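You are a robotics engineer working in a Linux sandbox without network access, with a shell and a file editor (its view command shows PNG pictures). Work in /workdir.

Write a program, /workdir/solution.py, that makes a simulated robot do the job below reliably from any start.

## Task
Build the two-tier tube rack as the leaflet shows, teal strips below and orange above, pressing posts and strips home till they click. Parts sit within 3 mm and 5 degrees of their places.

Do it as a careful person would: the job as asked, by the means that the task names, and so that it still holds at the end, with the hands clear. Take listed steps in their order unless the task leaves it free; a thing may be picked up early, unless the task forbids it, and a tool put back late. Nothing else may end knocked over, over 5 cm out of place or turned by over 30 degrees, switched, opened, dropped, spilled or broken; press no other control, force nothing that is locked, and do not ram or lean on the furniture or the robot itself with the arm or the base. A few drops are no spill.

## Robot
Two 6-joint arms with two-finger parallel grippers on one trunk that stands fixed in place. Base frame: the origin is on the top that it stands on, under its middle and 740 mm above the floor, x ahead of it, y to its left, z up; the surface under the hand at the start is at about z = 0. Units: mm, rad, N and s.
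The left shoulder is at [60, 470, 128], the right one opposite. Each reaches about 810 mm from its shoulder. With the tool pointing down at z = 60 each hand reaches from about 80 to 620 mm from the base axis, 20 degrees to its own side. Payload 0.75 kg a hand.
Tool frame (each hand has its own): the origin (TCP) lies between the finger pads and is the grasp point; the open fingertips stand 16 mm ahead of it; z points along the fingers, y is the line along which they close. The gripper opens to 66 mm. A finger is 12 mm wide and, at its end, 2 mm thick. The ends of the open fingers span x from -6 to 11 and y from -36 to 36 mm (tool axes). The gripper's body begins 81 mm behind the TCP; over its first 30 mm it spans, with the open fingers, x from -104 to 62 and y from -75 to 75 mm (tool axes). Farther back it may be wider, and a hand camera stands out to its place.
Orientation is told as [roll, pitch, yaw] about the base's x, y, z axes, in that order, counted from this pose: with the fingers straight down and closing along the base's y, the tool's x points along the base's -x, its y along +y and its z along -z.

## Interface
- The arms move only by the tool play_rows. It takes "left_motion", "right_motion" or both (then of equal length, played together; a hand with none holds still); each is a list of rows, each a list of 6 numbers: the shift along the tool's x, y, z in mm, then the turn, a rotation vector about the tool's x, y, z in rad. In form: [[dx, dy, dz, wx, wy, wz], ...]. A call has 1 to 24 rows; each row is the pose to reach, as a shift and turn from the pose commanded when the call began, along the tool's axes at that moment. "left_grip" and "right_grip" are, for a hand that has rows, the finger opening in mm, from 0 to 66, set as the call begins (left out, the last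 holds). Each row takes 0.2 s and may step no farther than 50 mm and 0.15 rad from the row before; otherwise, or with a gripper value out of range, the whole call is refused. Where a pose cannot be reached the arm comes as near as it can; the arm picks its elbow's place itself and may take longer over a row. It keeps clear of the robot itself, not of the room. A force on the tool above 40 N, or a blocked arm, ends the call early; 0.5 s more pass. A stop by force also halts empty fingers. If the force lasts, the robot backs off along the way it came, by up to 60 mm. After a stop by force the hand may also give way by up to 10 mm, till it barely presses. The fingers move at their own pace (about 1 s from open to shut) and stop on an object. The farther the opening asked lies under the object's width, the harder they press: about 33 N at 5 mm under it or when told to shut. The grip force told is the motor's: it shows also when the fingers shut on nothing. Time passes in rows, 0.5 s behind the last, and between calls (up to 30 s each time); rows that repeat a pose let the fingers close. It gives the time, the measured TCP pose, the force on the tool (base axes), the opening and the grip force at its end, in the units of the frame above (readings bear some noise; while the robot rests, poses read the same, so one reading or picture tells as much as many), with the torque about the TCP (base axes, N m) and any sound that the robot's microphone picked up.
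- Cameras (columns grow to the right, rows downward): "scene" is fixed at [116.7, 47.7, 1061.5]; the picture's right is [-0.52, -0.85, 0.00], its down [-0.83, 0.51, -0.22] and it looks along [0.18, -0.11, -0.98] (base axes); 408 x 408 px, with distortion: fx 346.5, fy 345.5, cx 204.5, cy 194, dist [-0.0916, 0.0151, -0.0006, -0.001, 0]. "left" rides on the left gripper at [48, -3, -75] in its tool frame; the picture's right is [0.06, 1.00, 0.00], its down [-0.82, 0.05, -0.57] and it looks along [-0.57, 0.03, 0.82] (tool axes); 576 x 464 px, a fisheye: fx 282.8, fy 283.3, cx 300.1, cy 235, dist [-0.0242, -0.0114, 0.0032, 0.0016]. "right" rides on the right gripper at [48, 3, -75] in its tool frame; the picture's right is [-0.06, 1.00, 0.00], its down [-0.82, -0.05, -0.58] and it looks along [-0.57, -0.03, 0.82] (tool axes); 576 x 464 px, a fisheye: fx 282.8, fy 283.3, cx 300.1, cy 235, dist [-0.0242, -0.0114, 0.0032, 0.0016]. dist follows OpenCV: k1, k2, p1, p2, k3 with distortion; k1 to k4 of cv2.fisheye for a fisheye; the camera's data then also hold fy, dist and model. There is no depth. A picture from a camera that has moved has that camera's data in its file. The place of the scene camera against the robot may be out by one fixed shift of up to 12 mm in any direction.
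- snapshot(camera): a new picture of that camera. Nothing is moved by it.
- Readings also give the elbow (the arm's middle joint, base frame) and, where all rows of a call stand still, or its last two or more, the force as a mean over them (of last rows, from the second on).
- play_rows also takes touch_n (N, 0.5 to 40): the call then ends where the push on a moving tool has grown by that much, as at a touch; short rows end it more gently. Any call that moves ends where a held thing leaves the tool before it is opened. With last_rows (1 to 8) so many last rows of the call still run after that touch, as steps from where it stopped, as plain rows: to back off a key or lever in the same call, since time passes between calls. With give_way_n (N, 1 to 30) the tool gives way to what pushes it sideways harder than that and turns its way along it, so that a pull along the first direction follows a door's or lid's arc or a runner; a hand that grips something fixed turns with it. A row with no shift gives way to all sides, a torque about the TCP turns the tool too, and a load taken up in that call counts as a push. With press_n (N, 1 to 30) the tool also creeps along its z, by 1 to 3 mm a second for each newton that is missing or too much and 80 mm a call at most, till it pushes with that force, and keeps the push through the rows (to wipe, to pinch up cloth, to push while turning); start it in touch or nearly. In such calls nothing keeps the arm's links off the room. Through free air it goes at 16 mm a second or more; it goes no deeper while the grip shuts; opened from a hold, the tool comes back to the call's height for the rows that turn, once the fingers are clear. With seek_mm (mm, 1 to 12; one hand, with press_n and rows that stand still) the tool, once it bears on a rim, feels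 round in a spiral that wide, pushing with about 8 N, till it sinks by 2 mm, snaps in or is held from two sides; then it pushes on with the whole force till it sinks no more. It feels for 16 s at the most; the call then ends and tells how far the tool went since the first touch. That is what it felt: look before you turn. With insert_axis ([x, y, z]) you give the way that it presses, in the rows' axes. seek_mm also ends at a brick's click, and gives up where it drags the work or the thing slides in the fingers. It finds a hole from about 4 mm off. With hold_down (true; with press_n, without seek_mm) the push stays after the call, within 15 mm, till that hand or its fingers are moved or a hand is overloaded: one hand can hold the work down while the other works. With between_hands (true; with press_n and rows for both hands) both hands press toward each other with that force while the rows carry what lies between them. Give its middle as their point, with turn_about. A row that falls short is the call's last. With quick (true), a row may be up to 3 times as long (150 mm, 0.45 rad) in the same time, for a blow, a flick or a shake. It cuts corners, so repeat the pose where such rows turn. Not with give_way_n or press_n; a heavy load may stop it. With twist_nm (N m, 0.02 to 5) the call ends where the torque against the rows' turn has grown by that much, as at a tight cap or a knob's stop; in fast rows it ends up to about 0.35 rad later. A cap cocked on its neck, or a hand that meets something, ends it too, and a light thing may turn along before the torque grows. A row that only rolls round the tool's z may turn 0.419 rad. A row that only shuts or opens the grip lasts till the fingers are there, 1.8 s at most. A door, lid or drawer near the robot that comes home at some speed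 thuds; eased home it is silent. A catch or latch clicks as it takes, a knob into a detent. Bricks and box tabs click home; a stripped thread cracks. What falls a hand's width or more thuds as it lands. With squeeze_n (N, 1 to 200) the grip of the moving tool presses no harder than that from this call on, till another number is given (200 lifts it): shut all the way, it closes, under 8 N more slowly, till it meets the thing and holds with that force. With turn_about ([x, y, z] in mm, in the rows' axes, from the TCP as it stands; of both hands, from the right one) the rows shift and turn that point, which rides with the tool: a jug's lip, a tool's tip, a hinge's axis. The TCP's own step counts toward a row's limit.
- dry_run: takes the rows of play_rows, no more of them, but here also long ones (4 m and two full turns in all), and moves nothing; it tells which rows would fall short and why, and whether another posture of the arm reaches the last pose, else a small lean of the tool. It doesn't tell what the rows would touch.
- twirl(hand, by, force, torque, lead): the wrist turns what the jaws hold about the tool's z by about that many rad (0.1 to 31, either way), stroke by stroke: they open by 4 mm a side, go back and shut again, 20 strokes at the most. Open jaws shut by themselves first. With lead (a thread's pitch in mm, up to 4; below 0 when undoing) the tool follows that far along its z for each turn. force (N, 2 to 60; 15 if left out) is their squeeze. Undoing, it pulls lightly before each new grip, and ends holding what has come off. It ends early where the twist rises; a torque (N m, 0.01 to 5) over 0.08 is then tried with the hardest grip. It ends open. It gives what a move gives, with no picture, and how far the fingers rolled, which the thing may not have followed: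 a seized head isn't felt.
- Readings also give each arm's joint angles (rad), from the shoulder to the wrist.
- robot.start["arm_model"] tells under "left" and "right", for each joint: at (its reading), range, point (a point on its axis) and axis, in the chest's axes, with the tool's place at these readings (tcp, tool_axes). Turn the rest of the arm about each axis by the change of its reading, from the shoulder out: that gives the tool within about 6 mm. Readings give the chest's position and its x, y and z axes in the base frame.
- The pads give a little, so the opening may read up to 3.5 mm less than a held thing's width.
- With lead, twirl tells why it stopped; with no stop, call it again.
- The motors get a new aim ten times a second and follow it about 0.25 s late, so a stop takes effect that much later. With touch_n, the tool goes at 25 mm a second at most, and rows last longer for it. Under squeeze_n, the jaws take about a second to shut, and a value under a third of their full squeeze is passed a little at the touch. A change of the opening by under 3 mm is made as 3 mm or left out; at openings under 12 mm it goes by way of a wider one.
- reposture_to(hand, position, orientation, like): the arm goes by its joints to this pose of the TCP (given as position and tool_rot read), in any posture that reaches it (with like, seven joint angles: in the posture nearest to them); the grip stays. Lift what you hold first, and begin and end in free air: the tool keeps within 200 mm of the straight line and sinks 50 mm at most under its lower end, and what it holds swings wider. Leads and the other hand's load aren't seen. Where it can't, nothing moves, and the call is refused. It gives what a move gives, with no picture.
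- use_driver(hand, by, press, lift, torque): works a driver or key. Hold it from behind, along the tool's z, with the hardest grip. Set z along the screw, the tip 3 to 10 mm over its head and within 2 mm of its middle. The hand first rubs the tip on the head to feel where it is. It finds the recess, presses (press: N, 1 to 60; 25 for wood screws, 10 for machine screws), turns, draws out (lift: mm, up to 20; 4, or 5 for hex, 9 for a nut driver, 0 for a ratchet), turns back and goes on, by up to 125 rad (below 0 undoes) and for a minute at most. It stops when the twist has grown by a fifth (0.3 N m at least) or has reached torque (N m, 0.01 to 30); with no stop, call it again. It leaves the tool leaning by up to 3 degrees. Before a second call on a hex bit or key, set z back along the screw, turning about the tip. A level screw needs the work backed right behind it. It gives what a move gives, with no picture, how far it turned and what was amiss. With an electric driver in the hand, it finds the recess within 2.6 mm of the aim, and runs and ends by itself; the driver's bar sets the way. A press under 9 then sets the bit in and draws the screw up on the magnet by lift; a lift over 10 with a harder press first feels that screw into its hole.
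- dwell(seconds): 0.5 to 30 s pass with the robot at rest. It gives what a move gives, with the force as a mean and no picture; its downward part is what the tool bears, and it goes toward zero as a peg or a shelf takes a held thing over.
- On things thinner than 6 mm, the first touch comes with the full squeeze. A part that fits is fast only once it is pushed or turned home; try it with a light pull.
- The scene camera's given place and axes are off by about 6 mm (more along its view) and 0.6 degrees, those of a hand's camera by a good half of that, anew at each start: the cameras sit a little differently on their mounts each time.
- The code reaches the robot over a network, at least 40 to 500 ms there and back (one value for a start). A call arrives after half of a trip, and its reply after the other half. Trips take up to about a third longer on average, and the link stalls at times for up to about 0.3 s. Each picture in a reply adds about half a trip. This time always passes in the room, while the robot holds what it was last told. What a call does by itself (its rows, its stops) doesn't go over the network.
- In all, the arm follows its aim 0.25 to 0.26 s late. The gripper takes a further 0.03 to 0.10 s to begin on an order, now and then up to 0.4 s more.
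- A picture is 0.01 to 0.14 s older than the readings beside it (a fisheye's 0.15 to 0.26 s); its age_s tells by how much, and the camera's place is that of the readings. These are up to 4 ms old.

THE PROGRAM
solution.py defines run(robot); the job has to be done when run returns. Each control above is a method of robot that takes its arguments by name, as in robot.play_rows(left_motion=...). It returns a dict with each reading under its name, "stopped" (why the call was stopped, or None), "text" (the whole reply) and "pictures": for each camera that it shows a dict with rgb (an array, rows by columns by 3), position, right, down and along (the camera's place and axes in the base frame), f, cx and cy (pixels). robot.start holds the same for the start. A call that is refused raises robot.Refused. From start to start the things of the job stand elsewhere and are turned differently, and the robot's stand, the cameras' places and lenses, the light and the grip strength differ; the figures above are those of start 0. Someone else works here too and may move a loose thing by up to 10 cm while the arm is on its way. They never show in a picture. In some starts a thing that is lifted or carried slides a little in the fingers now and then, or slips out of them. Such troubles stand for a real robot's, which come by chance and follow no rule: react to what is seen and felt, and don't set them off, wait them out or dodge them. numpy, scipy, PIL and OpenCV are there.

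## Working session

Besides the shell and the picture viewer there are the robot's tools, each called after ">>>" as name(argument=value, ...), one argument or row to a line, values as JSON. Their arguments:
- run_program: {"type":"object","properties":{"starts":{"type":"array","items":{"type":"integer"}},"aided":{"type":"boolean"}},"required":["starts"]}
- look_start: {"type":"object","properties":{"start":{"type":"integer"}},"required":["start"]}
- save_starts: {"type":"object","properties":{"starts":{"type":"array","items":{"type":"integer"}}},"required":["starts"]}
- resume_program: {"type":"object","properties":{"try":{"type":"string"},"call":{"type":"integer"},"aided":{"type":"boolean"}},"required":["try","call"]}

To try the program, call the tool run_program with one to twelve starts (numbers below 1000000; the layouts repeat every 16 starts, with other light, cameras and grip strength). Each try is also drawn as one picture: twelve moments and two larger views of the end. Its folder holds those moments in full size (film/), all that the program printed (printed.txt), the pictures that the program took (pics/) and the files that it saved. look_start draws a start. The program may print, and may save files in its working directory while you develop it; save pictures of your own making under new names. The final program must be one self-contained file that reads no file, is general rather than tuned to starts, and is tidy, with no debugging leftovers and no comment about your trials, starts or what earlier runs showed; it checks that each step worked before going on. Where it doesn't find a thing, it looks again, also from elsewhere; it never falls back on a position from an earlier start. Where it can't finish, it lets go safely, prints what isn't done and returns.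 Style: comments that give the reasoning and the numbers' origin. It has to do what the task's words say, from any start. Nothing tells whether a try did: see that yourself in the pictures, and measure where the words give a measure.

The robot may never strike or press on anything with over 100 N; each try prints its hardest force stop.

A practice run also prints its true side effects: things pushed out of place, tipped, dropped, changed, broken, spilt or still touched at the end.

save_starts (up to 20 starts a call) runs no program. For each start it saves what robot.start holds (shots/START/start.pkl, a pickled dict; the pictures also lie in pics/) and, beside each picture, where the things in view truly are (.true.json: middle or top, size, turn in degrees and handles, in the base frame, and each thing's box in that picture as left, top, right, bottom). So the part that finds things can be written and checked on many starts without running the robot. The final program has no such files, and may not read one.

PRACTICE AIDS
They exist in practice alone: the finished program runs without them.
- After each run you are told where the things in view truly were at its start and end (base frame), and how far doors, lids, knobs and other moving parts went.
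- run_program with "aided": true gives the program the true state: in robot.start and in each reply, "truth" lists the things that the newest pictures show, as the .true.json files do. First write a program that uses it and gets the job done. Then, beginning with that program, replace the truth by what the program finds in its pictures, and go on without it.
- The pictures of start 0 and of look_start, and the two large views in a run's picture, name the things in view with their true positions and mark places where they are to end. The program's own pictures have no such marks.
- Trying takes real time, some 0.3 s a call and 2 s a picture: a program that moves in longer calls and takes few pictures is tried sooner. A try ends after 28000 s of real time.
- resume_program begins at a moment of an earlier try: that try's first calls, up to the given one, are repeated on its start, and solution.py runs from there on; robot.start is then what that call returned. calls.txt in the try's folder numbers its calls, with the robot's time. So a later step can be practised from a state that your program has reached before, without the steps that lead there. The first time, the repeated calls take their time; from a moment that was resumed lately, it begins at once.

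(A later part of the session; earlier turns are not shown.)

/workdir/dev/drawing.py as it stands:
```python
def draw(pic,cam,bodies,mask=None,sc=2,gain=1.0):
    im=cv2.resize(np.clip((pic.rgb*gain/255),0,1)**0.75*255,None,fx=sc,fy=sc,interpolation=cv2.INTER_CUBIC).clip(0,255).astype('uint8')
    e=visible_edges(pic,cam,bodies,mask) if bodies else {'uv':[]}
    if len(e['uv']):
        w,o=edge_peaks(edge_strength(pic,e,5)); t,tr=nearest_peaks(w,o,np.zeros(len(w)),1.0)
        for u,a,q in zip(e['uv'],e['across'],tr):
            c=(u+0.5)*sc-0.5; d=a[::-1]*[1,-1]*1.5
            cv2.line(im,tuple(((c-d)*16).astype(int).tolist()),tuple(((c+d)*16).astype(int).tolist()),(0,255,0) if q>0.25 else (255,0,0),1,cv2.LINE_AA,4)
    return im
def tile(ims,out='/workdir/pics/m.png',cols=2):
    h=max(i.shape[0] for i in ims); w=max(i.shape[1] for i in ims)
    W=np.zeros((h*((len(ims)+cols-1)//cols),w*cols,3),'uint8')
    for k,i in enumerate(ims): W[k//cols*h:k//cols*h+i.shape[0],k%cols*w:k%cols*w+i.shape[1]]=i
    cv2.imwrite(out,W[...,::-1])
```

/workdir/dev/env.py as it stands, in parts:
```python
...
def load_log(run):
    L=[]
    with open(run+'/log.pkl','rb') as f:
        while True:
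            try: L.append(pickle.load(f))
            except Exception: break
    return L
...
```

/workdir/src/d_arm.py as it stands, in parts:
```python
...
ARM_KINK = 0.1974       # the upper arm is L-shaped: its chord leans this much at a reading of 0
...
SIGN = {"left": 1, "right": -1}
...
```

```bash
cd /workdir; cat src/b_fit.py; cat dev/trace.py dev/build.py dev/env.py
```

```text
# ---------------------------------------------------------------- shapes

WHITE, BLACK, STEEL, TEAL, ORANGE, FINGER, NOTHING = range(7)
# An edge shows against what lies behind, against a dark recess, or against its own side face. A steel flank
# mirrors what lies beside it; what shows is the band that mirrors the room, some 1.2 mm farther in.
OUTLINE, RECESS, CREASE, BAND = range(4)
BAND_INSET, BAND_DOUBT = 1.2, 0.7


class Shape:
    """A part as boxes and upright cylinders (to tell what hides what), and as points on its edges."""

    def __init__(self, material):
        self.material = material
        self.boxes = np.zeros((0, 2, 3))
        self.cylinders = np.zeros((0, 5))    # x, y, radius, bottom, top
        self.flanks = np.zeros((0, 4))       # x, y, radius, z of points on a cylinder's outline
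        self.edges = np.zeros((0, 13))       # point, tangent, into the main face, into the other face, kind

    def box(self, low, high):
        self.boxes = np.r_[self.boxes, [[np.minimum(low, high), np.maximum(low, high)]]]

    def cylinder(self, x, y, radius, bottom, top, points=0):
        self.cylinders = np.r_[self.cylinders, [[x, y, radius, bottom, top]]]
        for z in bottom + (top - bottom) * (np.arange(points) + 0.5) / max(points, 1):
            self.flanks = np.r_[self.flanks, [[x, y, radius, z]]]

    def _add(self, *columns):
        n = len(columns[0])
        self.edges = np.r_[self.edges, np.column_stack(
            [np.broadcast_to(c, (n, 3)) for c in columns[:4]] + [np.full(n, columns[4])])]

    def line(self, a, b, main, other, points, kind=OUTLINE):
        a, b = np.array(a, float), np.array(b, float)
        self._add(a + np.outer((np.arange(points) + 0.5) / points, b - a), unit(b - a), main, other, kind)

    def arc(self, middle, radius, main, other, points, kind=OUTLINE, span=(0, 2 * np.pi)):
        """Like line, on a level circle; the faces' directions are given as (outward, upward)."""
        a = span[0] + (span[1] - span[0]) * (np.arange(points) + 0.5) / points
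        out = np.column_stack([np.cos(a), np.sin(a), 0 * a])
        up = np.array([0, 0, 1.0])
        self._add(middle + radius * out, np.cross(up, out), main[0] * out + main[1] * up,
                  other[0] * out + other[1] * up, kind)

    def edges_from(self, eye):
        """The edge points, with those of the cylinders' outlines as they are seen from `eye`."""
        if not len(self.flanks):
            return self.edges
        x, y, r, z = np.tile(self.flanks, (2, 1)).T
        side = np.repeat([1, -1], len(self.flanks))
        a = np.arctan2(eye[1] - y, eye[0] - x) + side * np.arccos(
            np.minimum(r / np.hypot(eye[0] - x, eye[1] - y), 1))
        out = np.column_stack([np.cos(a), np.sin(a), 0 * a])
        points = np.column_stack([x, y, z]) + r[:, None] * out
        kind = np.full(len(a), BAND if self.material == STEEL else OUTLINE)
        return np.r_[self.edges, np.column_stack([points, np.tile([0, 0, 1], (len(a), 1)), -out, -out, kind])]

    def hits(self, eye, rays, shrink=0.2):
        """How far along each ray (in ray lengths) the part begins; it is shrunk so as not to hide its own edges."""
        rays = np.where(np.abs(rays) < 1e-9, 1e-9, rays)
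        first = np.full(len(rays), np.inf)
        if len(self.boxes):
            a = (self.boxes[:, 0] + shrink - eye) / rays[:, None]
            b = (self.boxes[:, 1] - shrink - eye) / rays[:, None]
            enter, leave = np.minimum(a, b).max(2), np.maximum(a, b).min(2)
            first = np.where((enter < leave) & (enter > 0), enter, np.inf).min(1)
        if len(self.cylinders):
            x, y, r, bottom, top = self.cylinders.T
            dx, dy, dz = rays.T[:, :, None]
            square = dx * dx + dy * dy
            mid = ((x - eye[0]) * dx + (y - eye[1]) * dy) / square
            half = mid * mid - ((x - eye[0]) ** 2 + (y - eye[1]) ** 2 - (r - shrink) ** 2) / square
            root = np.sqrt(np.maximum(half, 0))
            a, b = (bottom + shrink - eye[2]) / dz, (top - shrink - eye[2]) / dz
            enter = np.maximum(mid - root, np.minimum(a, b))
            leave = np.minimum(mid + root, np.maximum(a, b))
            first = np.minimum(first, np.where((half > 0) & (enter < leave) & (enter > 0), enter, np.inf).min(1))
        return first


X, Y, Z = np.eye(3)


# ---------------------------------------------------------------- fitting shapes to a picture

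class Body:
    """Shapes that move as one, with their pose and its covariance (steps as in `nudged`).

    A body that is `carried` has its pose in the camera's axes. One with no covariance stays where it
    is, and one that is not `traced` only hides others.
    """

    def __init__(self, pieces, place, cov=None, carried=False, traced=True):
        self.pieces, self.place, self.cov = pieces, place, cov
        self.carried, self.traced = carried, traced
        self.seen, self.support, self.firmness = 0, 0.0, 0.0


GREY = np.full(3, 1 / 3)
HUE = {TEAL: np.array([-1.0, 0.5, 0.5]), ORANGE: np.array([1.0, -0.3, -0.7])}


def contrast(material, behind, kind, folded):
    """The colour step expected from an edge's far side to its main face: (usable, direction or 0 for any)."""
    step = np.zeros((len(kind), 3))
    alike = behind == material
    if material == STEEL:
        step[kind == RECESS] = GREY
        return ~folded | (kind == RECESS), step
    if material in HUE:
        step[:] = np.where(alike[:, None], GREY, HUE[material])
        return ~alike | (kind != OUTLINE), step
    if material == WHITE:
        step[:] = GREY
        return behind != STEEL, step
    if material == FINGER:
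        step[:] = -GREY
        return behind != BLACK, step
    step[:] = np.where(alike[:, None], GREY, -GREY)
    for hue in HUE:
        step[behind == hue] = -HUE[hue]
    return np.where(alike, kind == RECESS, behind != STEEL), step


def visible_edges(picture, camera, bodies, mask=None, inset=BAND_INSET):
    """The edge points that the camera should see: where, across which direction, and how they move."""
    to_camera = inverse(camera)
    frames = [b.place if b.carried else to_camera @ b.place for b in bodies]
    solids = [(shape, frames[i] @ local) for i, b in enumerate(bodies) for shape, local in b.pieces]
    owners = [i for i, b in enumerate(bodies) for _ in b.pieces]
    rows = []
    for k, (shape, T) in enumerate(solids):
        if bodies[owners[k]].traced:
            e = shape.edges_from(inverse(T)[:3, 3])
            turned = (e[:, :12].reshape(-1, 4, 3) @ T[:3, :3].T).reshape(-1, 12)
            turned[:, :3] += T[:3, 3]
            rows.append(np.column_stack([turned, e[:, 12], np.full(len(e), k)]))
    e = np.concatenate(rows)
    uv = picture.pixels(e[:, :3])
    keep = picture.inside(uv) & (e[:, 2] > 15)
    material = np.array([shape.material for shape, _ in solids])
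    if mask is not None:
        at = np.clip(uv, 0, [picture.width - 1, picture.height - 1]).astype(int)
        keep &= (mask[at[:, 1], at[:, 0]] == 0) | (material[e[:, 13].astype(int)] == FINGER)
    e, uv = e[keep], uv[keep]
    points, piece = e[:, :3], e[:, 13].astype(int)

    depth = np.array([shape.hits(inverse(T)[:3, 3], points @ T[:3, :3]) for shape, T in solids])
    behind = np.where(np.isfinite(depth.min(0)), material[depth.argmin(0)], NOTHING)
    lens = np.stack([picture.pixels(points + 0.1 * axis) - uv for axis in np.eye(3)], -1) / 0.1
    along = np.einsum("nij,nj->ni", lens, e[:, 3:6])
    across = unit(along[:, ::-1] * [1, -1])
    slope = np.einsum("ni,nij->nj", across, lens)
    sign = np.where((slope * e[:, 6:9]).sum(1) < 0, -1.0, 1.0)[:, None]
    across, slope = across * sign, slope * sign
    folded = (slope * e[:, 9:12]).sum(1) < 0
    # An edge seen end on has no direction in the picture.
    keep = (depth.min(0) > 0.9995) & (np.linalg.norm(along, axis=1) > 0.3 * np.linalg.norm(slope, axis=1))
    # A face's direction vector may carry its width; the edges of a sliver cannot be told apart.
    for face, shown in ((e[:, 6:9], True), (e[:, 9:12], folded)):
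        keep &= ~(shown & (np.linalg.norm(face, axis=1) > 1.5) & (np.abs((slope * face).sum(1)) < 3.5))
    step = np.zeros((len(e), 3))
    for m in set(material[piece]):
        mine = material[piece] == m
        usable, step[mine] = contrast(m, behind[mine], e[mine, 12], folded[mine])
        keep[mine] &= usable
    owner = np.array(owners)[piece]

    moves = np.zeros((len(e), 1 + len(bodies), 6))
    for i, body in enumerate(bodies):
        mine = owner == i
        g = slope[mine] @ frames[i][:3, :3]
        moves[mine, 1 + i] = np.c_[g, np.cross(apply(inverse(frames[i]), points[mine]), g)]
        if not body.carried:
            moves[mine, 0] = -np.c_[slope[mine], np.cross(points[mine], slope[mine])]
    band = (e[:, 12] == BAND) * np.linalg.norm(slope, axis=1)
    # A rod's many flank points say little that is new; its few end points fix its range and its place lengthwise.
    worth = np.where(band > 0, 0.3, np.where(material[piece] == STEEL, 1.5, 1.0))
    found = dict(uv=uv + inset * band[:, None] * across, across=across, step=step, owner=owner, piece=piece,
                 worth=worth, steel=(material[piece] == STEEL) & (behind == NOTHING) & (e[:, 12] != RECESS),
                 moves=np.column_stack([moves.reshape(len(e), 6 + 6 * len(bodies)), band]))
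    return {name: value[keep] for name, value in found.items()}


def edge_strength(picture, edges, reach):
    """For each edge point, the expected kind of contrast at whole pixels up to `reach` across it."""
    s = np.arange(-reach - 1, reach + 2)
    line = edges["uv"][:, None] + s[None, :, None] * edges["across"][:, None]
    along = edges["across"][:, None, ::-1] * [1, -1]
    colour = sum(picture.colours(line + t * along) for t in (-1.3, 0, 1.3)) / 3
    change = (colour[:, 2:] - colour[:, :-2]) / 2
    strength = np.maximum(np.einsum("nsc,nc->ns", change, edges["step"]), 0)
    free = ~edges["step"].any(1)
    strength[free] = np.sqrt((change[free] ** 2).mean(2))
    # Steel is bluer than the table and the wood; highlights and shadows leave the hue alone.
    steel = edges["steel"]
    blue = np.log((colour[steel] + 8)[..., 2] / (colour[steel] + 8)[..., 1])
    strength[steel] = np.maximum(0.2 * strength[steel] + 150 * (blue[:, 2:] - blue[:, :-2]) / 2, 0)
    return strength * picture.inside(line[:, 1:-1], 0)


def edge_peaks(strength):
    """Peaks of each profile: a weight of 0 to 1 at its pixel, and its exact offset."""
    left, mid, right = strength[:, :-2], strength[:, 1:-1], strength[:, 2:]
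    peak = (mid > left) & (mid >= right)
    offset = np.arange(mid.shape[1]) - mid.shape[1] // 2 + peak * 0.5 * (right - left) / np.maximum(
        2 * mid - left - right, 1e-6)
    # Grain gives slopes of about 1 grey level a pixel; 4 is a clear edge. Weak peaks beside strong ones count less.
    nearby = cv2.dilate(mid.astype(np.float32), np.ones((1, 9), np.uint8))
    return peak * mid ** 2 / (mid ** 2 + 3.0 ** 2) * np.sqrt(mid / np.maximum(nearby, 1e-6)), offset


def best_step(moves, worth, weight, offset, start, rng):
    """The step, in units of the prior, that lays most edge points on peaks; tried from many random ones."""
    n, size = moves.shape
    reach = weight.shape[1] // 2
    grid = np.arange(-reach, reach + 0.01, 0.5)
    steps = np.r_[np.zeros((1, size)), rng.normal(size=(150, size)) * rng.uniform(0.2, 1.3, (150, 1)) - start]
    rows = np.arange(n) * len(grid)
    for blur, kept in ((3.0, 60), (1.8, 16), (1.0, 1)):
        if blur > reach / 2.5 and kept > 1:
            continue
        near = np.exp(-0.5 * ((grid - np.arange(-reach, reach + 1)[:, None]) / blur) ** 2)
        mass = weight @ near
        pull = ((weight * offset) @ near - mass * grid) / (mass + 0.3)
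        gain = np.log(1 + np.minimum(mass, 1) / 0.3)
        weighted = moves * worth[:, None] * 0.35 / blur ** 2
        solve = np.linalg.inv(0.5 * weighted.T @ moves + np.eye(size))
        for _ in range(7):
            at = np.clip(np.rint((steps @ moves.T + reach) * 2), 0, len(grid) - 1).astype(int) + rows
            steps = steps + (pull.ravel()[at] @ weighted - steps - start) @ solve
        shift = steps @ moves.T
        at = np.clip(np.rint((shift + reach) * 2), 0, len(grid) - 1).astype(int) + rows
        score = 0.35 * (gain.ravel()[at] * (np.abs(shift) < reach)) @ worth - 0.5 * ((steps + start) ** 2).sum(1)
        steps = steps[np.argsort(-score)[:kept]]
    return steps[0]


def nearest_peaks(weight, offset, shift, blur):
    """For each edge point the best peak near `shift`: its offset, and how far it is to be trusted."""
    close = weight / (1 + ((offset - shift[:, None]) / blur) ** 2) ** 2
    best = close.argmax(1)
    rows = np.arange(len(best))
    return offset[rows, best], close[rows, best]


def shares_found(across, found):
    """The share of the edge points that were found: of all, and of those that run in the worst direction."""
    angles = np.arange(0, np.pi, np.pi / 12)
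    weights = (across @ np.array([np.cos(angles), np.sin(angles)])) ** 4
    return found.sum() / max(len(found), 1), ((found @ weights + 1) / (weights.sum(0) + 2)).min() * found.any()


def align(picture, camera, camera_cov, bodies, mask=None, searches=2):
    """Fits the camera's and the bodies' poses to the picture's edges, each held by its covariance.

    The bodies are changed in place. Returns the camera's pose and the covariance of all steps, the
    camera's first.
    """
    covs = [camera_cov] + [np.zeros((6, 6)) if b.cov is None else b.cov for b in bodies]
    root = np.diag([0.0] * 6 * len(covs) + [BAND_DOUBT])
    for i, cov in enumerate(covs):
        values, vectors = np.linalg.eigh(cov)
        root[6 * i:6 * i + 6, 6 * i:6 * i + 6] = vectors * np.sqrt(np.maximum(values, 0))
    root = root[:, np.abs(root).sum(0) > 0]
    priors = [camera] + [b.place for b in bodies]
    state, rng = np.zeros(root.shape[1]), np.random.default_rng(0)
    normal = np.eye(len(state))
    for turn in range(searches + 2):
        edges = visible_edges(picture, camera, bodies, mask, BAND_INSET + root[-1] @ state)
        if len(edges["uv"]) < 8:
            for body in bodies:
                body.seen, body.support, body.firmness = 0, 0.0, 0.0
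            break
        moves = edges["moves"] @ root
        doubt = np.percentile(np.linalg.norm(moves, axis=1), 90)
        reach = int(np.clip(2.5 * doubt / (1 + turn), 5, 45)) if turn < searches else 5
        weight, offset = edge_peaks(edge_strength(picture, edges, reach))
        step = best_step(moves, edges["worth"], weight, offset, state, rng) if turn < searches else np.zeros(len(state))
        for blur in (1.5, 1.2, 1.0, 1.0):
            target, trust = nearest_peaks(weight, offset, moves @ step, blur)
            # Neighbouring points err alike, so each counts as if it were good to 1 pixel only.
            weighted = moves * (trust * edges["worth"])[:, None]
            normal = weighted.T @ moves + np.eye(len(state))
            step = np.linalg.solve(normal, target @ weighted - state)
        state = state + step
        poses = [nudged(T, s) for T, s in zip(priors, (root[:-1] @ state).reshape(-1, 6))]
        camera = poses[0]
        for i, body in enumerate(bodies):
            mine = edges["owner"] == i
            body.place, body.seen = poses[1 + i], int(mine.sum())
            body.support, body.firmness = shares_found(edges["across"][mine], trust[mine] > 0.25)
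    return camera, root @ np.linalg.solve(normal, root.T)


# ---- development only: record all calls, keep checkpoints, draw the fits
import pickle as _pickle, os as _os, time as _time
class _Recorder:
    def __init__(s,robot):
        s._r=robot; s._f=open('log.pkl','wb'); s.Refused=robot.Refused; s.start=robot.start; s.n=0; s._save('start',{},robot.start)
    def _save(s,name,kw,r):
        r=dict(r)
        if r.get('pictures'): r['pictures']={k:dict(v,rgb=cv2.imencode('.png',np.asarray(v['rgb']))[1]) for k,v in r['pictures'].items()}
        _pickle.dump((name,kw,r),s._f); s._f.flush()
    def __getattr__(s,name):
        def call(**kw):
            r=getattr(s._r,name)(**kw); s.n+=1; s._save(name,kw,r)
            if r.get('stopped') or 'out of reach' in r.get('text',''): say('  #STOP',r.get('stopped'),[l for l in r['text'].split('\n') if 'reach' in l or 'stop' in l])
            return r
        return call
_dbg=open('debug.txt','w',buffering=1)
_rec=None
def say(*words):
    with np.printoptions(precision=1, suppress=True, linewidth=250, legacy='1.25'):
        print(_rec.n,*words,file=_dbg)
class _P(_pickle.Pickler):
    def persistent_id(s,o):
        if o is _rec: return 'robot'
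        if isinstance(o,type) and globals().get(o.__name__) is o: return o.__name__
class _U(_pickle.Unpickler):
    def persistent_load(s,n): return _rec if n=='robot' else globals()[n]
def _checkpoint(job,number):
    say('checkpoint',number,'cpu',round(_time.process_time()))
    with open(f'state{number}.pkl','wb') as f: _P(f,2).dump((job,_rec.n))
    if number==_LAST: raise StopIteration
Job.checkpoint=_checkpoint
_align=align
def align(picture,camera,camera_cov,bodies,mask=None,searches=2):
    cam,cov=_align(picture,camera,camera_cov,bodies,mask,searches)
    if _rec.n>58 and searches==3:
        im=cv2.resize(np.clip(picture.rgb/255,0,1)**0.75*255,None,fx=1.5,fy=1.5,interpolation=cv2.INTER_CUBIC).clip(0,255).astype('uint8')
        e=visible_edges(picture,cam,bodies,mask)
        if len(e['uv']):
            w,o=edge_peaks(edge_strength(picture,e,5)); t,tr=nearest_peaks(w,o,np.zeros(len(w)),1.0)
            for u,a,q in zip(e['uv'],e['across'],tr):
                c=(u+0.5)*1.5-0.5; d=a[::-1]*[1,-1]*1.5
                cv2.line(im,tuple(((c-d)*16).astype(int).tolist()),tuple(((c+d)*16).astype(int).tolist()),(0,255,0) if q>0.25 else (255,0,0),1,cv2.LINE_AA,4)
        cv2.imwrite(f'fit{_rec.n:04d}.jpg',im[...,::-1])
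    return cam,cov
_run=run
def run(robot):
    global _rec
    cv2.setNumThreads(1)
    _rec=_Recorder(robot)
    try:
        if _RESUME and not robot.start.get('clock')==0:
            job,_rec.n=_U(open(f'/workdir/runs/{_RESUME[0]}/state{_RESUME[1]}.pkl','rb')).load()
            job.build(_RESUME[1])
        else: _run(_rec)
    except StopIteration: pass
    except Failed as e: say('FAILED',e)
    say('end cpu',round(_time.process_time()))
import sys,glob,argparse
# python3 dev/build.py [--final] [--last STEP] [--resume RUN STEP] [extra files] -> solution.py
a=argparse.ArgumentParser(); a.add_argument('extra',nargs='*'); a.add_argument('--last',type=int,default=99); a.add_argument('--resume',nargs=2); a.add_argument('--final',action='store_true'); a=a.parse_args()
s=''.join(open(p).read() for p in sorted(glob.glob('/workdir/src/*.py'))+a.extra)
if not a.final:
    s+=open('/workdir/dev/trace.py').read()+f"_LAST={a.last}\n_RESUME={(a.resume[0],int(a.resume[1])) if a.resume else None}\n"
open('/workdir/solution.py','w').write(s); compile(s,'solution.py','exec')
import glob,pickle,sys,json,time
for _f in sorted(glob.glob('/workdir/src/*.py')): exec(compile(open(_f).read(),_f,'exec'))
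np.set_printoptions(precision=2,suppress=True,linewidth=170)
exec(open('/workdir/dev/drawing.py').read())
def load_log(run):
    L=[]
    with open(run+'/log.pkl','rb') as f:
        while True:
            try: L.append(pickle.load(f))
            except Exception: break
    return L
def unpack(p):
    p=dict(p); p['rgb']=cv2.imdecode(p['rgb'],1); return p
```

```bash
cd /workdir; grep -n checkpoint runs/015_start10/debug.txt; awk '/checkpoint 2/{f=1} f' runs/015_start10/debug.txt | cut -c1-190 | awk '/checkpoint 3/{g=1} g' | head -90
```

```text
58:43 checkpoint 0 cpu 22
124:162 checkpoint 1 cpu 29
154:213 checkpoint 2 cpu 30
240:339 checkpoint 3 cpu 33
275:396 checkpoint 4 cpu 35
339 checkpoint 3 cpu 33
339 rail [1. 0.] left [388.5 304.5   0.4] cost 0.0 seat [-105.    0.  128.] grasp [ 0.  0. -1.] [ 3.3  0.  19. ]
343     refit 142 0.69 0.61 [-0.9  1.7  0.2] [387.6 306.2   0.6] [ 0.  -0.2]
345     refit 112 0.74 0.63 [ 0.2 -0.2 -0. ] [387.8 306.    0.6] [ 0.3 -0.2]
347     at grasp [ 0.2 -0.8  0.7] [ 0.7 -1.5  3.4] 32.6
348     closed 19.0 26.9 [-0.1 -0.1 -0.1]
351     rack 398 0.83 0.77 [ 0.  -0.7  0.1] [(86, 0.52, 0.43, array([-0.4,  0. ,  0.6,  1. ,  0.7,  0. ]))]
353     rack 249 0.84 0.83 [ 0.8  0.8 -1.2] [(90, 0.57, 0.53, array([ 0.3,  0. , -0.3, -0.6, -0.1,  0. ]))]
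355     over [0. 0. 0.] [ 0.1 -0.4 11.3] [ 0.4 -0.4 12. ]
356       down [1.3 0.1 0.8] [0.6 0.1 0.7] [ 2.7 -8.1  1.2]
357       press 8 [ 1.   0.8 -7.2] [ 0.4  0.8 -4.7] [-1.   3.1  0.3] False [-0.2 12.8  2.5  0.3  0.3  0.2]
358       press 12 [  1.1   0.7 -10.3] [ 0.5  0.7 -7.7] [-0.7  1.4  2.3] False [-0.2 15.3  8.8  0.3 -8.   0.1]
359       press 16 [  1.    1.  -10.6] [ 0.4  1.  -7.6] [-2.   6.   3.8] False [-0.3 15.7  8.5  0.7 -6.1  0. ]
360       press 20 [  1.3   1.1 -10.6] [ 0.7  1.1 -7.6] [ 0.3 -2.2 11.9] False [-0.1 15.8  8.4  1.7 -6.1  0.2]
361       press 24 [  1.6   1.2 -10.7] [ 1.1  1.2 -7.6] [ 0.7 -4.5 16.3] False [-0.  15.7  8.8  3.2 -6.5  0.2]
362       press 28 [  1.6   1.2 -10.7] [ 1.1  1.2 -7.6] [-0.8  5.  16.5] False [-0.  15.7  8.8  3.2 -6.5  0.2]
363       press 32 [  1.7   1.3 -10.8] [ 1.   1.2 -7.6] [ 0.3  0.  20.5] False [-0.3 16.1  8.1  3.9 -5.4 -0.6]
364       eased [  1.3   1.1 -10.7] [ 0.8  1.1 -7.6] [-1.1  1.2 -6.1] False 19.2
366 rail [1.] right [483.4  -5.3   0.4] cost 1.0 seat [105.   0. 128.] grasp [ 0.3  0.  -0.9] [-2.4  0.  20.9]
369     refit 160 0.66 0.6 [ 0.2 -0.3  1.6] [483.6  -5.6   2.1] [0.2 0.2]
371     refit 104 0.7 0.62 [-0.1 -0.2 -0.8] [483.5  -5.7   1.3] [0.2 0.1]
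375     at grasp [-0.1  0.5 -0.4] [8.1 7.5 0.2] 32.8
376     closed 19.0 27.3 [-0.1  0.5 -0.4]
379     rack 442 0.55 0.5 [-7.2  1.9  2.9] [(87, 0.8, 0.58, array([-0.2, -0. ,  0.3,  0.3, -0.2, -0. ]))]
381     rack 165 0.72 0.65 [ 0.7  0.3 -0.4] [(86, 0.74, 0.42, array([-0.1,  0. , -0. , -0.1,  0.2, -0. ]))]
385     over [0. 0. 0.] [ 0.8  0.3 13.3] [ 0.2  0.3 12.8]
386       down [-0.2 -0.3  2.5] [ 0.2 -0.3  2.5] [6.2 8.1 0.4]
387       press 8 [-0.7 -1.1 -4.6] [-0.2 -1.1 -3.1] [1.  2.4 2.9] False [-0.1  6.5  8.   0.3 -3.9 -2.2]
388       press 12 [-0.9 -1.3 -9.9] [-0.4 -1.3 -7.3] [-3.2 -3.1  2.9] False [-0.1 13.1 10.9  0.5 -5.6 -2.1]
389       press 16 [-0.9 -1.3 -9.6] [-0.4 -1.3 -7.2] [ 8.3 10.8 14.4] False [-0.1 11.9 12.4  0.5 -6.9 -2.3]
390       press 20 [ -0.9  -1.5 -10. ] [-0.5 -1.5 -7.5] [-0.7 -0.5 11. ] False [-0.2 11.7 13.7  0.6 -7.5 -2.3]
391       press 24 [ -1.1  -1.5 -10.1] [-0.8 -1.4 -7.6] [ 1.5  3.1 16.7] False [-0.1 11.5 14.5  1.3 -7.9 -1.3]
392       press 28 [-0.9 -1.3 -9.6] [-0.6 -1.3 -7.5] [ 4.3  6.3 21.8] False [ -0.3  10.1  16.3   2.  -10.5  -2.4]
393       press 32 [-0.8 -1.5 -9.4] [-0.5 -1.4 -7.2] [-6.  -5.8 18. ] False [-1.3 11.6 13.   3.5 -6.8 -2.9]
394       eased [-1.2 -1.1 -9.8] [-0.7 -1.1 -7.3] [-1.9 -2.5 -5.9] False 19.0
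396 checkpoint 4 cpu 35
396 end cpu 35
```

```bash
cd /workdir; cat src/e_find.py | sed -n 1,200p
```

```text
# ---------------------------------------------------------------- finding things on the table

CELL = 2.0      # mm a pixel in a plan view
GROUND = np.stack(np.meshgrid(np.arange(-60, 760, CELL), np.arange(-780, 560, CELL), indexing="ij"), -1)


class Shot(Picture):
    """A hand camera's picture with its fingers masked; the arm's calibration gives `camera` and `cov`."""

    def __init__(self, data, arm):
        super().__init__(data)
        self.arm, self.q = arm, arm.q
        self.mask = finger_mask(self, arm.mount, arm.opening)
        self.locate()

    def locate(self):
        self.camera = self.arm.true_pose(self.q) @ self.arm.mount
        self.cov = self.arm.calibration.camera_cov(self.arm, self.q, False)

    @property
    def white(self):
        return self.arm.white

    def shows(self, points, camera=None):
        uv = self.pixels(apply(inverse(self.camera if camera is None else camera), points))
        return self.inside(uv, 8) & (self.colours(uv[None], self.mask)[0] == 0)

    def range_of(self, place):
        return np.linalg.norm(place[:3, 3] - self.camera[:3, 3])


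class PlanView:
    """A picture laid out on a level plane as (log brightness, log red/green, log blue/green)."""

    def __init__(self, picture, height):
        camera, white, self.height = picture.camera, picture.white, height
        points = np.dstack([GROUND, np.full(GROUND.shape[:2], float(height))])
        uv = picture.pixels(apply(inverse(camera), points))
        # Beyond 55 degrees from the vertical, things hide each other and a pixel covers several mm.
        steep = np.linalg.norm(GROUND - camera[:2, 3], axis=-1) < 1.43 * (camera[2, 3] - height)
        valid = picture.inside(uv) & steep & (picture.colours(uv, picture.mask) == 0)
        r, g, b = np.moveaxis(np.log(picture.colours(uv, picture.rgb) + 8), -1, 0)
        top, left, rows, columns = np.array(cv2.boundingRect(valid.astype(np.uint8)))[[1, 0, 3, 2]]
        self.crop = np.s_[top:top + max(rows, 1), left:left + max(columns, 1)]
        self.image = np.dstack([(r + g + b) / 3, r - g - white[0], b - g - white[1], valid])[self.crop].astype(np.float32)
        self.corner = GROUND[top, left]

    def turned(self, angle):
        """The view resampled with its rows running along `angle`, and the map from (row, column) to base x, y."""
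        axes = np.array([[-np.sin(angle), np.cos(angle)], [np.cos(angle), np.sin(angle)]]).T
        size = np.ceil(np.abs(axes.T) @ self.image.shape[:2]).astype(int) + 2
        shift = np.array(self.image.shape[:2]) / 2 - axes @ size / 2
        warp = np.column_stack([axes, shift])[::-1][:, [1, 0, 2]]
        image = cv2.warpAffine(self.image, warp, tuple(size[::-1].tolist()),
                               flags=cv2.INTER_LINEAR | cv2.WARP_INVERSE_MAP)
        return image, np.column_stack([CELL * axes, self.corner + CELL * shift])


def box_mean(image, along, across):
    return cv2.blur(image, (int(along / CELL) | 1, int(across / CELL) | 1), borderType=cv2.BORDER_CONSTANT)


def both_sides(image, distance, axis=0):
    return np.roll(image, int(distance / CELL), axis), np.roll(image, -int(distance / CELL), axis)


def ramp(x, low, high):
    return np.clip((x - low) / (high - low), 0, 1)


def best_peaks(score, to_base, angle, least):
    rows, columns = np.nonzero((score > least) & (score == cv2.dilate(score, np.ones((9, 31), np.uint8))))
    return [(score[r, c], to_base @ [r, c, 1], angle) for r, c in zip(rows, columns)]


def find_plates(view):
    """Places where a bright plate lies between two dark rails, the likeliest first."""
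    found = []
    for angle in np.arange(0, np.pi, np.pi / 36):
        image, to_base = view.turned(angle)
        valid = (image[..., 3] > 0.99).astype(np.float32)

        def level(along, across):
            seen = box_mean(valid, along, across)
            return np.where(seen > 0.3, box_mean(image[..., 0] * valid, along, across) / (seen + 1e-6), np.nan)

        rails = np.fmax(*both_sides(level(16, 170), RAIL_X, 1))
        rims = np.fmin(*both_sides(level(150, 24), 86))
        beyond = np.fmax(*both_sides(level(150, 20), 122))
        middle = level(150, 150)
        score = np.minimum(middle, rims) - rails + 1.5 * np.minimum(rims - beyond, 0.5)
        found += best_peaks(np.nan_to_num(score).astype(np.float32), to_base, angle, 0.5)
    return [pose((*xy, 0), rot_z(angle)) for _, xy, angle in sorted(found, key=lambda f: -f[0])]


def bar_evidence(image, kind):
    """How much each pixel looks like the middle line of such a part lying along the rows, from 0 to 1.

    Against the white plate, the table has red/green -0.06 and blue/green -0.07, wood 0.25 and -0.5,
    steel 0 and 0.04; the strips' red/green is beyond 0.6 either way; a rail is half as bright as the table.
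    """
    core = box_mean(image, 10, 6)
    light, red, blue = core[..., 0], core[..., 1], core[..., 2]
    if kind in RODS:
        sides = [np.max([ramp(blue - s[..., 2], 0.02, 0.07), ramp(np.abs(red - s[..., 1]), 0.12, 0.25),
                         ramp(np.abs(light - s[..., 0]), 0.15, 0.35) * ramp(blue, -0.03, 0.01)], axis=0)
                 for s in both_sides(core, 12)]
        around = np.minimum(*both_sides(light, 22))
        return (np.minimum(*sides) * ramp(blue, -0.12, -0.04) * ramp(np.abs(red), 0.25, 0.12)
                * ramp(light - around, -0.6, -0.35))
    if kind == "rail":
        wide = box_mean(image[..., 0], 14, 18)
        return ramp(np.minimum(*both_sides(light, 22)) - wide, 0.15, 0.5) * ramp(np.abs(red), 0.25, 0.12)
    coloured = ramp(image[..., 1] * (1 if kind == "orange strip" else -1), 0.42, 0.6)
    return box_mean(coloured, 2, 18) - np.minimum(*both_sides(box_mean(coloured, 2, 6), 20))


def find_bars(view, kinds):
    """Parts lying flat: (score, kind, place). A part scores by the share of its length that shows."""
    found = []
    for angle in np.arange(0, np.pi, np.pi / 60):
        image, to_base = view.turned(angle)
        valid = box_mean(image[..., 3], 10, 26) > 0.99
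        for kind in kinds:
            evidence, length = bar_evidence(image, kind) * valid, LENGTH[kind]
            overrun = np.maximum(*both_sides(box_mean(evidence, 24, 2), length / 2 + 16, 1))
            score = box_mean(1.3 * evidence - 0.3 * valid, length, 6) - 0.2 * overrun
            for value, xy, _ in best_peaks(score.astype(np.float32), to_base, angle, 0.33):
                found.append((value, kind, pose((*xy, view.height if kind in RODS else 0), rot_z(angle))))
    return found


def find_post_tops(shots):
    """Standing posts: a dark hole at a post's height that several pictures agree on."""
    votes, views = np.zeros(GROUND.shape[:2]), np.zeros(GROUND.shape[:2])
    for shot in shots:
        view = PlanView(shot, POST_LENGTH + 6)
        light, size = view.image[..., 0], cv2.getStructuringElement(cv2.MORPH_ELLIPSE, (9, 9))
        hole = cv2.morphologyEx(cv2.GaussianBlur(light, (0, 0), 1.0), cv2.MORPH_BLACKHAT, size)
        valid = cv2.erode(view.image[..., 3], size, borderValue=0)
        votes[view.crop] += valid * cv2.GaussianBlur(cv2.dilate(ramp(hole, 0.15, 0.7), np.ones((3, 3))), (0, 0), 0.7)
        views[view.crop] += valid
    score = (votes / (views + 1.2)).astype(np.float32)
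    peaks = (score > 0.25) & (score == cv2.dilate(score, np.ones((13, 13), np.uint8)))
    return [(value, "post", pose((*xy, POST_LENGTH / 2 + 6), rot_y(-np.pi / 2)))
            for value, xy in zip(score[peaks], GROUND[peaks])]


class Thing(Body):
    """A loose part, or one in the rack."""

    def __init__(self, kind, place, cov=None):
        super().__init__(PIECES[kind], place, cov)
        self.kind, self.length = kind, LENGTH[kind]
        self.misses = 0.0       # for each grasp, a cost for the times that it has failed
        if kind == "post" and self.standing:
            self.pieces = STANDING_POST

    @property
    def standing(self):
        return abs(self.place[2, 0]) > 0.8

    def line(self, count=2):
        return apply(self.place, np.outer(np.linspace(-0.5, 0.5, count), X * self.length))

    def doubt(self, scale=1.0):
        """How far off a place from a plan view may be: strips and rails lie flat, rods may lie on other things."""
        if self.standing:       # in the block; its ring tells little about its height
            return spread(0.5, 3 * scale, 3 * scale, 0, 0.01, 0.01)
        if self.kind in RODS:
            return spread(8 * scale, 4 * scale, 6, 0, 0.04, 0.03 * scale)
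        return spread(5 * scale, 4 * scale, 1, 0.01, 0.01, 0.04 * scale)

    def overlaps(self, other, gap):
        """Whether a good part of this thing lies within `gap` of the other's middle line."""
        points = apply(inverse(other.place), self.line(9))
        off = np.hypot(np.maximum(np.abs(points[:, 0]) - other.length / 2, 0), points[:, 1])
        if self.standing:
            off = np.linalg.norm((self.line(9) - other.place[:3, 3])[:, :2], axis=1)
        return (off < gap).mean() > 0.4

    def fit(self, shots, others=()):
        """Refines the pose picture by picture, the fullest view first; gives the share of edges found."""
        shares = [shot.shows(self.line(7)).mean() / shot.range_of(self.place) for shot in shots]
        seen = found = 0
        hiding = [Body(other.pieces, other.place, traced=False) for other in others]
        for i in np.argsort(shares)[::-1][:4]:
            if shares[i] > 0.5 * max(shares):
                _, cov = align(shots[i], shots[i].camera, shots[i].cov, [self] + hiding, shots[i].mask)
                self.cov = cov[6:12, 6:12]
                seen, found = seen + self.seen, found + self.seen * self.support
        self.seen, self.support = seen, found / max(seen, 1)
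        return self.support
```

```bash
cd /workdir; awk '/checkpoint 2/{f=1} /checkpoint 3/{f=0} f' runs/015_start10/debug.txt | grep -v "press\|closed\|at grasp" | cut -c1-170; cat dev/mont.py
```

```text
213 checkpoint 2 cpu 30
213 post [0.1 0.  0.1 0. ] right [ 199.  -466.2   71. ] cost 1.4 seat [105.  87.  71.] grasp [ 0.8  0.  -0.6] [-49.    0.    6.7]
215   #STOP stopped in row 9 (right hand): the arm was blocked (upper arm on something outside); the commanded pose is now the measured one ['stops so far: 1', 'stopped i
215 SETBACK stopped in row 9 (right hand): the arm was blocked (upper arm on something outside); the commanded pose is now the measured one
216 post [0.1 0.  0.1 0. ] right [ 199.  -466.2   71. ] cost 1.4 seat [105.  87.  71.] grasp [ 0.8  0.  -0.6] [-49.    0.    6.7]
217   #STOP stopped in row 4 (right hand): the arm was blocked (upper arm on something outside); the commanded pose is now the measured one ['stops so far: 2', 'stopped i
217 SETBACK stopped in row 4 (right hand): the arm was blocked (upper arm on something outside); the commanded pose is now the measured one
218 post [0.1 0.  0.1 0. ] right [ 199.  -466.2   71. ] cost 1.4 seat [105.  87.  71.] grasp [ 0.8  0.  -0.6] [-49.    0.    6.7]
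220     refit 32 0.53 0.5 [-1.3  0.  -0.4] [ 197.8 -466.2   70.6] [57.3  0.3]
221   #STOP stopped in row 4 (right hand): the arm was blocked (upper arm on something outside); the commanded pose is now the measured one ['stops so far: 3', 'stopped i
221 SETBACK stopped in row 4 (right hand): the arm was blocked (upper arm on something outside); the commanded pose is now the measured one
222 post [0.1 0.  0.1 0. ] right [ 337.2 -475.2   71. ] cost 1.2 seat [105.  87.  71.] grasp [ 0.8  0.  -0.6] [-49.    0.    6.7]
224     refit 32 0.72 0.64 [-0.7 -0.2  0.7] [ 336.5 -475.4   71.8] [57.3 -0. ]
226     refit 32 0.59 0.52 [ 0.5 -0.1  0.9] [ 337.1 -475.4   72.7] [57.3 -0.1]
233     rack 351 0.77 0.73 [-0.3 -0.4  0. ] [(15, 0.47, 0.36, array([ 0.1,  0.1,  0.3, -0. , -0.3, -0.2]))]
235     rack 52 0.67 0.56 [-0.2  0.2 -0. ] [(15, 0.6, 0.53, array([-0.1,  0.1,  0.4, -0. , -0.5, -0.1]))]
237     over [0. 0. 0.] [-0.4 -0.5 24.5]
238       down [-0.2 -0.3 13.1] [ 6.3 13.2  0.6]
239       down [ 0.5 -0.5  5.2] [ 7.4 14.9  2.4]
240       down [3.8 3.7 2.7] [ 5.   9.6 10.6]
246       eased [2.5 2.  0.2] [ -7.6 -14.7   1.6] True 11.4
248 post [0.1 0.  0. ] right [ 197.8 -466.2   70.6] cost 0.3 seat [-105.   87.   71.] grasp [ 0.9  0.  -0.4] [-50.1   0.    5.9]
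250     refit 32 0.5 0.49 [ 0.2  0.1 -0.2] [ 198.  -466.1   70.4] [57.3  0.4]
251   #STOP stopped in row 5 (right hand): the arm was blocked (upper arm on something outside); the commanded pose is now the measured one ['stops so far: 4', 'stopped i
251 SETBACK stopped in row 5 (right hand): the arm was blocked (upper arm on something outside); the commanded pose is now the measured one
252 post [0.1 0.  0. ] right [ 291.2 -472.    70.9] cost 0.3 seat [-105.   87.   71.] grasp [ 0.9  0.  -0.4] [-50.1   0.    5.9]
254     refit 32 0.62 0.57 [ 0.7 -0.1  0.9] [ 291.9 -472.    71.7] [57.3 -0.1]
256     refit 32 0.81 0.71 [-0.3  0.1  1.2] [ 291.7 -471.9   72.9] [57.3 -0.1]
262     rack 439 0.74 0.71 [0.5 0.2 0.1] [(15, 0.53, 0.31, array([ 0.6, -0. ,  0.2, -0. , -0.7,  0. ]))]
264     rack 174 0.82 0.74 [ 0.  -0.8 -0.2] [(14, 0.57, 0.43, array([-0.1,  0.2,  0. ,  0. , -0. , -0.2]))]
267     over [0. 0. 0.] [ 0.2 -0.3 23.8]
268       down [ 0.4  0.3 15.3] [1.5 3.6 3.9]
269       down [ 1.  -0.4  9.7] [1.4 3.8 3.5]
270       down [ 0.6 -0.1  5.7] [0.2 2.5 3.3]
271       down [0.9 0.4 1.9] [2.4 3.3 4.9]
275       eased [0.8 0.1 0.1] [-2.3 -9.1 -3. ] True 11.2
277 post [0. 0.] right [ 198.  -466.1   70.4] cost 0.0 seat [105. -87.  71.] grasp [ 1.   0.  -0.2] [-51.2   0.    4.7]
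279     refit 32 0.5 0.38 [1.2 1.  1.1] [ 199.2 -465.1   71.5] [57.3  0.3]
281     refit 32 0.44 0.31 [-0.1 -0.1  0.5] [ 199.1 -465.2   71.9] [57.3  0.2]
281 SETBACK a post is no longer where it was
286   candidate post 0.62 0.62 [ 201. -466.   71.]
286   candidate post 0.47 0.36 [ 261. -315.   71.]
286 post [0. 0.] right [ 200.6 -465.6   71. ] cost 0.0 seat [105. -87.  71.] grasp [ 1.   0.  -0.2] [-51.2   0.    4.7]
288     refit 32 0.62 0.53 [-1.2  0.1  0.7] [ 199.4 -465.5   71.7] [57.3 -0.1]
290     refit 32 0.62 0.48 [-0.2 -0.6  0.7] [ 199.3 -466.1   72.4] [57.3 -0.1]
297     rack 347 0.79 0.77 [ 0.7  0.2 -0.2] [(22, 0.64, 0.56, array([-0.3,  0.3, -0. ,  0. , -0.5, -0.2]))]
299     rack 299 0.73 0.68 [-0.3 -0.5  0.5] [(22, 0.73, 0.57, array([-0.8, -0.1, -0.3, -0. , -0. ,  0.4]))]
302     over [0. 0. 0.] [-0.1  0.3 24. ]
303       down [ 1.3 -0.3 15. ] [ 7.7 11.8  1.9]
304       down [ 0.9 -0.2  7. ] [6.1 7.5 2.8]
305       down [3.5 0.9 4.2] [ 4.6  7.  10.6]
306       down [4.4 1.  3.9] [ 3.   5.1 10.8]
310       eased [4.  0.1 2.7] [-3.6 -4.7  1.7] True 11.2
312 post [0.] right [ 245.7 -469.    70.9] cost 0.0 seat [-105.  -87.   71.] grasp [ 1.   0.  -0.2] [-51.2   0.    4.7]
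316     refit 32 0.62 0.52 [-0.4 -0.3  0.8] [ 245.3 -469.3   71.7] [57.3  0.2]
318     refit 32 0.56 0.5 [0.1 0.4 0.7] [ 245.4 -468.9   72.4] [57.3  0.1]
326     rack 317 0.82 0.75 [-0.2  0.1 -1.1] [(22, 0.73, 0.63, array([-1.2,  0.3, -0.4,  0. ,  0.5, -0.3]))]
328     rack 246 0.79 0.72 [-0.1  0.5  0. ] [(22, 0.59, 0.38, array([-0.5, -0.1, -0.3, -0. , -0.2,  0.3]))]
329     over [0. 0. 0.] [ 0.  -0.3 24.8]
330       down [ 0.5 -1.1 15.7] [0.4 1.5 3.6]
331       down [ 0.5 -1.   9.7] [0.6 1.8 3.7]
332       down [ 0.4 -1.1  4.4] [0.1 1.8 6.6]
333       down [2.4 1.8 3.8] [ 0.6  6.1 13.2]
337       eased [2.4 0.  2.7] [-0.4 -6.8 -0.1] True 11.2
import sys
from PIL import Image, ImageDraw
def mont(files,out,scale=1.5,cols=2,crop=None):
    ims=[Image.open(f).convert('RGB') for f in files]
    if crop: ims=[i.crop(crop) for i in ims]
    w=int(max(i.width for i in ims)*scale);h=int(max(i.height for i in ims)*scale)
    W=Image.new('RGB',(w*cols,h*((len(ims)+cols-1)//cols)))
    for k,i in enumerate(ims):
        j=i.resize((int(i.width*scale),int(i.height*scale)),Image.LANCZOS)
        ImageDraw.Draw(j).text((3,3),files[k].split('/')[-1],fill=(255,255,0))
        W.paste(j,((k%cols)*w,(k//cols)*h))
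    W.save(out)
if __name__=='__main__':
    import argparse
    a=argparse.ArgumentParser(); a.add_argument('files',nargs='+'); a.add_argument('-o',default='/workdir/pics/m.png'); a.add_argument('-s',type=float,default=1.5); a.add_argument('-c',type=int,default=2); a.add_argument('--crop',type=int,nargs=4)
    a=a.parse_args(); mont(a.files,a.o,a.s,a.c,a.crop)
```

```bash
cd /workdir; cat > dev/a1.py <<'E'
exec(open('/workdir/dev/env.py').read())
L=load_log('runs/015_start10')
for i in (214,215,217,219,221,249,251,278,280,287,289,291,292,293):
    n,kw,r=L[i]
    print(i,n,np.array(r['right_joint angles']),r['right_elbow'],r['right_position'],r['right_ft_force'],(r['stopped'] or '')[:30])
print(L[215][2]['text'][:900])
import glob
m=[(r[s+'_joint angles'][1]+ARM_KINK,s,i,r[s+'_elbow']) for i,(n,kw,r) in enumerate(L) for s in SIGN if s+'_elbow' in r]
print(sorted(m)[:12])
E
python3 dev/a1.py; ls runs/015_start10/film | head -20; ls runs/015_start10/*.png
```

```text
214 play_rows [ 0.26 -0.62  0.    1.76 -0.01  1.99 -0.  ] [-61.1, -502.1, 406.8] [206.1, -432.7, 333.0] [0.5, 0.3, 0.1] 
215 play_rows [ 0.44 -0.58  0.    2.12 -0.3   1.82 -0.48] [-42.9, -517.9, 412.0] [211.4, -461.3, 232.7] [2.0, -11.4, -3.2] stopped in row 9 (right hand):
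217 play_rows [ 0.52 -0.52  0.    2.08 -0.33  1.87 -0.57] [-23.9, -516.9, 417.9] [218.5, -451.6, 239.7] [-0.6, -0.4, -5.5] stopped in row 4 (right hand):
219 play_rows [ 0.7  -0.4   0.    2.31 -0.33  1.66 -0.78] [13.1, -510.1, 427.9] [208.2, -428.7, 155.8] [0.7, 0.2, 4.0] 
221 play_rows [ 0.7  -0.43  0.    2.25 -0.36  1.77 -0.83] [5.1, -516.0, 425.0] [209.2, -435.4, 183.7] [11.7, 7.0, -0.1] stopped in row 4 (right hand):
249 play_rows [ 0.56 -0.41  0.    2.28 -0.23  1.56 -0.77] [4.0, -505.1, 427.1] [224.3, -420.7, 151.7] [5.2, 2.3, 2.1] 
251 play_rows [ 0.56 -0.49  0.    2.16 -0.26  1.75 -0.89] [-15.0, -517.0, 421.1] [219.4, -428.6, 205.8] [0.8, -0.4, -0.7] stopped in row 5 (right hand):
278 play_rows [-0.04 -0.61  0.    2.34  0.06  1.51  0.26] [-62.9, -463.9, 408.1] [213.2, -464.3, 162.2] [0.3, 0.3, 3.6] 
280 play_rows [-0.04 -0.55  0.    2.35  0.07  1.55  0.21] [-47.1, -465.9, 415.0] [203.0, -461.4, 151.2] [1.8, -0.6, 2.7] 
287 play_rows [ 0.01 -0.67  0.    2.38  0.05  1.51  0.2 ] [-78.9, -472.0, 400.0] [203.6, -458.3, 160.5] [1.9, 2.1, 5.1] 
289 play_rows [-0.03 -0.56  0.    2.36  0.04  1.56  0.21] [-47.9, -467.0, 413.7] [201.0, -466.7, 150.7] [-3.4, 0.2, -3.7] 
291 play_rows [-0.03 -0.55  0.    2.38  0.04  1.52  0.22] [-44.9, -466.8, 415.2] [202.3, -465.2, 142.0] [0.6, -0.5, 3.2] 
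292 play_rows [-0.03 -0.53  0.    2.43  0.04  1.45  0.21] [-39.0, -466.8, 417.1] [201.5, -466.2, 124.0] [1.0, 1.7, 4.4] 
293 play_rows [-0.03 -0.53  0.    2.43  0.04  1.45  0.21] [-39.0, -466.8, 417.1] [201.3, -466.7, 123.6] [1.4, -2.2, 4.7] 
clock: 330.6
left_position: [204.7, 436.3, 335.2]
left_tool_rot: [0.023, 0.008, -0.23]
left_ft_force: [-1.3, 0.3, -0.6]
left_torque: [-0.09, -0.08, -0.05]
left_grip_width: 23.0
left_grip_force: 0.0
left_joint angles: [0.262, -0.606, 0.0, 1.744, -0.026, 2.012, 0.019]
left_elbow: [-58.4, 500.8, 407.9]
right_position: [211.4, -461.3, 232.7]
right_tool_rot: [-0.171, 0.335, 0.846]
right_ft_force: [2.0, -11.4, -3.2]
right_torque: [0.02, -0.05, 0.11]
right_grip_width: 65.6
right_grip_force: 0.0
right_joint angles: [0.442, -0.576, 0.0, 2.124, -0.298, 1.824, -0.476]
right_elbow: [-42.9, -517.9, 412.0]
right joints allow a turn about the tool's z of: [3.491, -2.443]
the right upper arm leant on something, up to 47 N
chest position: [-0.0, 0.0, 128.0]
chest axes: [[1.0, 0.0, 0.0001], [0.0, 1.0, -0.0001], [-0.0001, 0.0001, 1.0]]
hardest press of base, trunk or arm so far: 46 N
stops so far: 1
stoppe
[(-0.7445999999999999, 'right', 314, [-144.9, -434.1, 352.9]), (-0.7316, 'right', 315, [-141.2, -432.9, 355.0]), (-0.5756, 'right', 283, [-101.9, -429.2, 384.0]), (-0.5186, 'right', 322, [-90.0, -446.8, 394.1]), (-0.5115999999999999, 'right', 285, [-81.0, -520.1, 395.0]), (-0.4935999999999999, 'right', 317, [-84.1, -448.0, 396.9]), (-0.4915999999999999, 'right', 319, [-83.0, -448.8, 396.8]), (-0.4706, 'right', 287, [-78.9, -472.0, 400.0]), (-0.4676, 'right', 320, [-77.1, -450.2, 401.1]), (-0.4676, 'right', 321, [-77.1, -450.2, 401.1]), (-0.4626, 'right', 38, [-75.0, -492.9, 401.9]), (-0.4206, 'right', 99, [-60.9, -502.2, 407.0])]
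00_0s.png
01_24s.png
02_48s.png
03_96s.png
04_124s.png
05_158s.png
06_198s.png
07_247s.png
08_309s.png
09_386s.png
10_479s.png
11_589s.png
runs/015_start10/film.png
```

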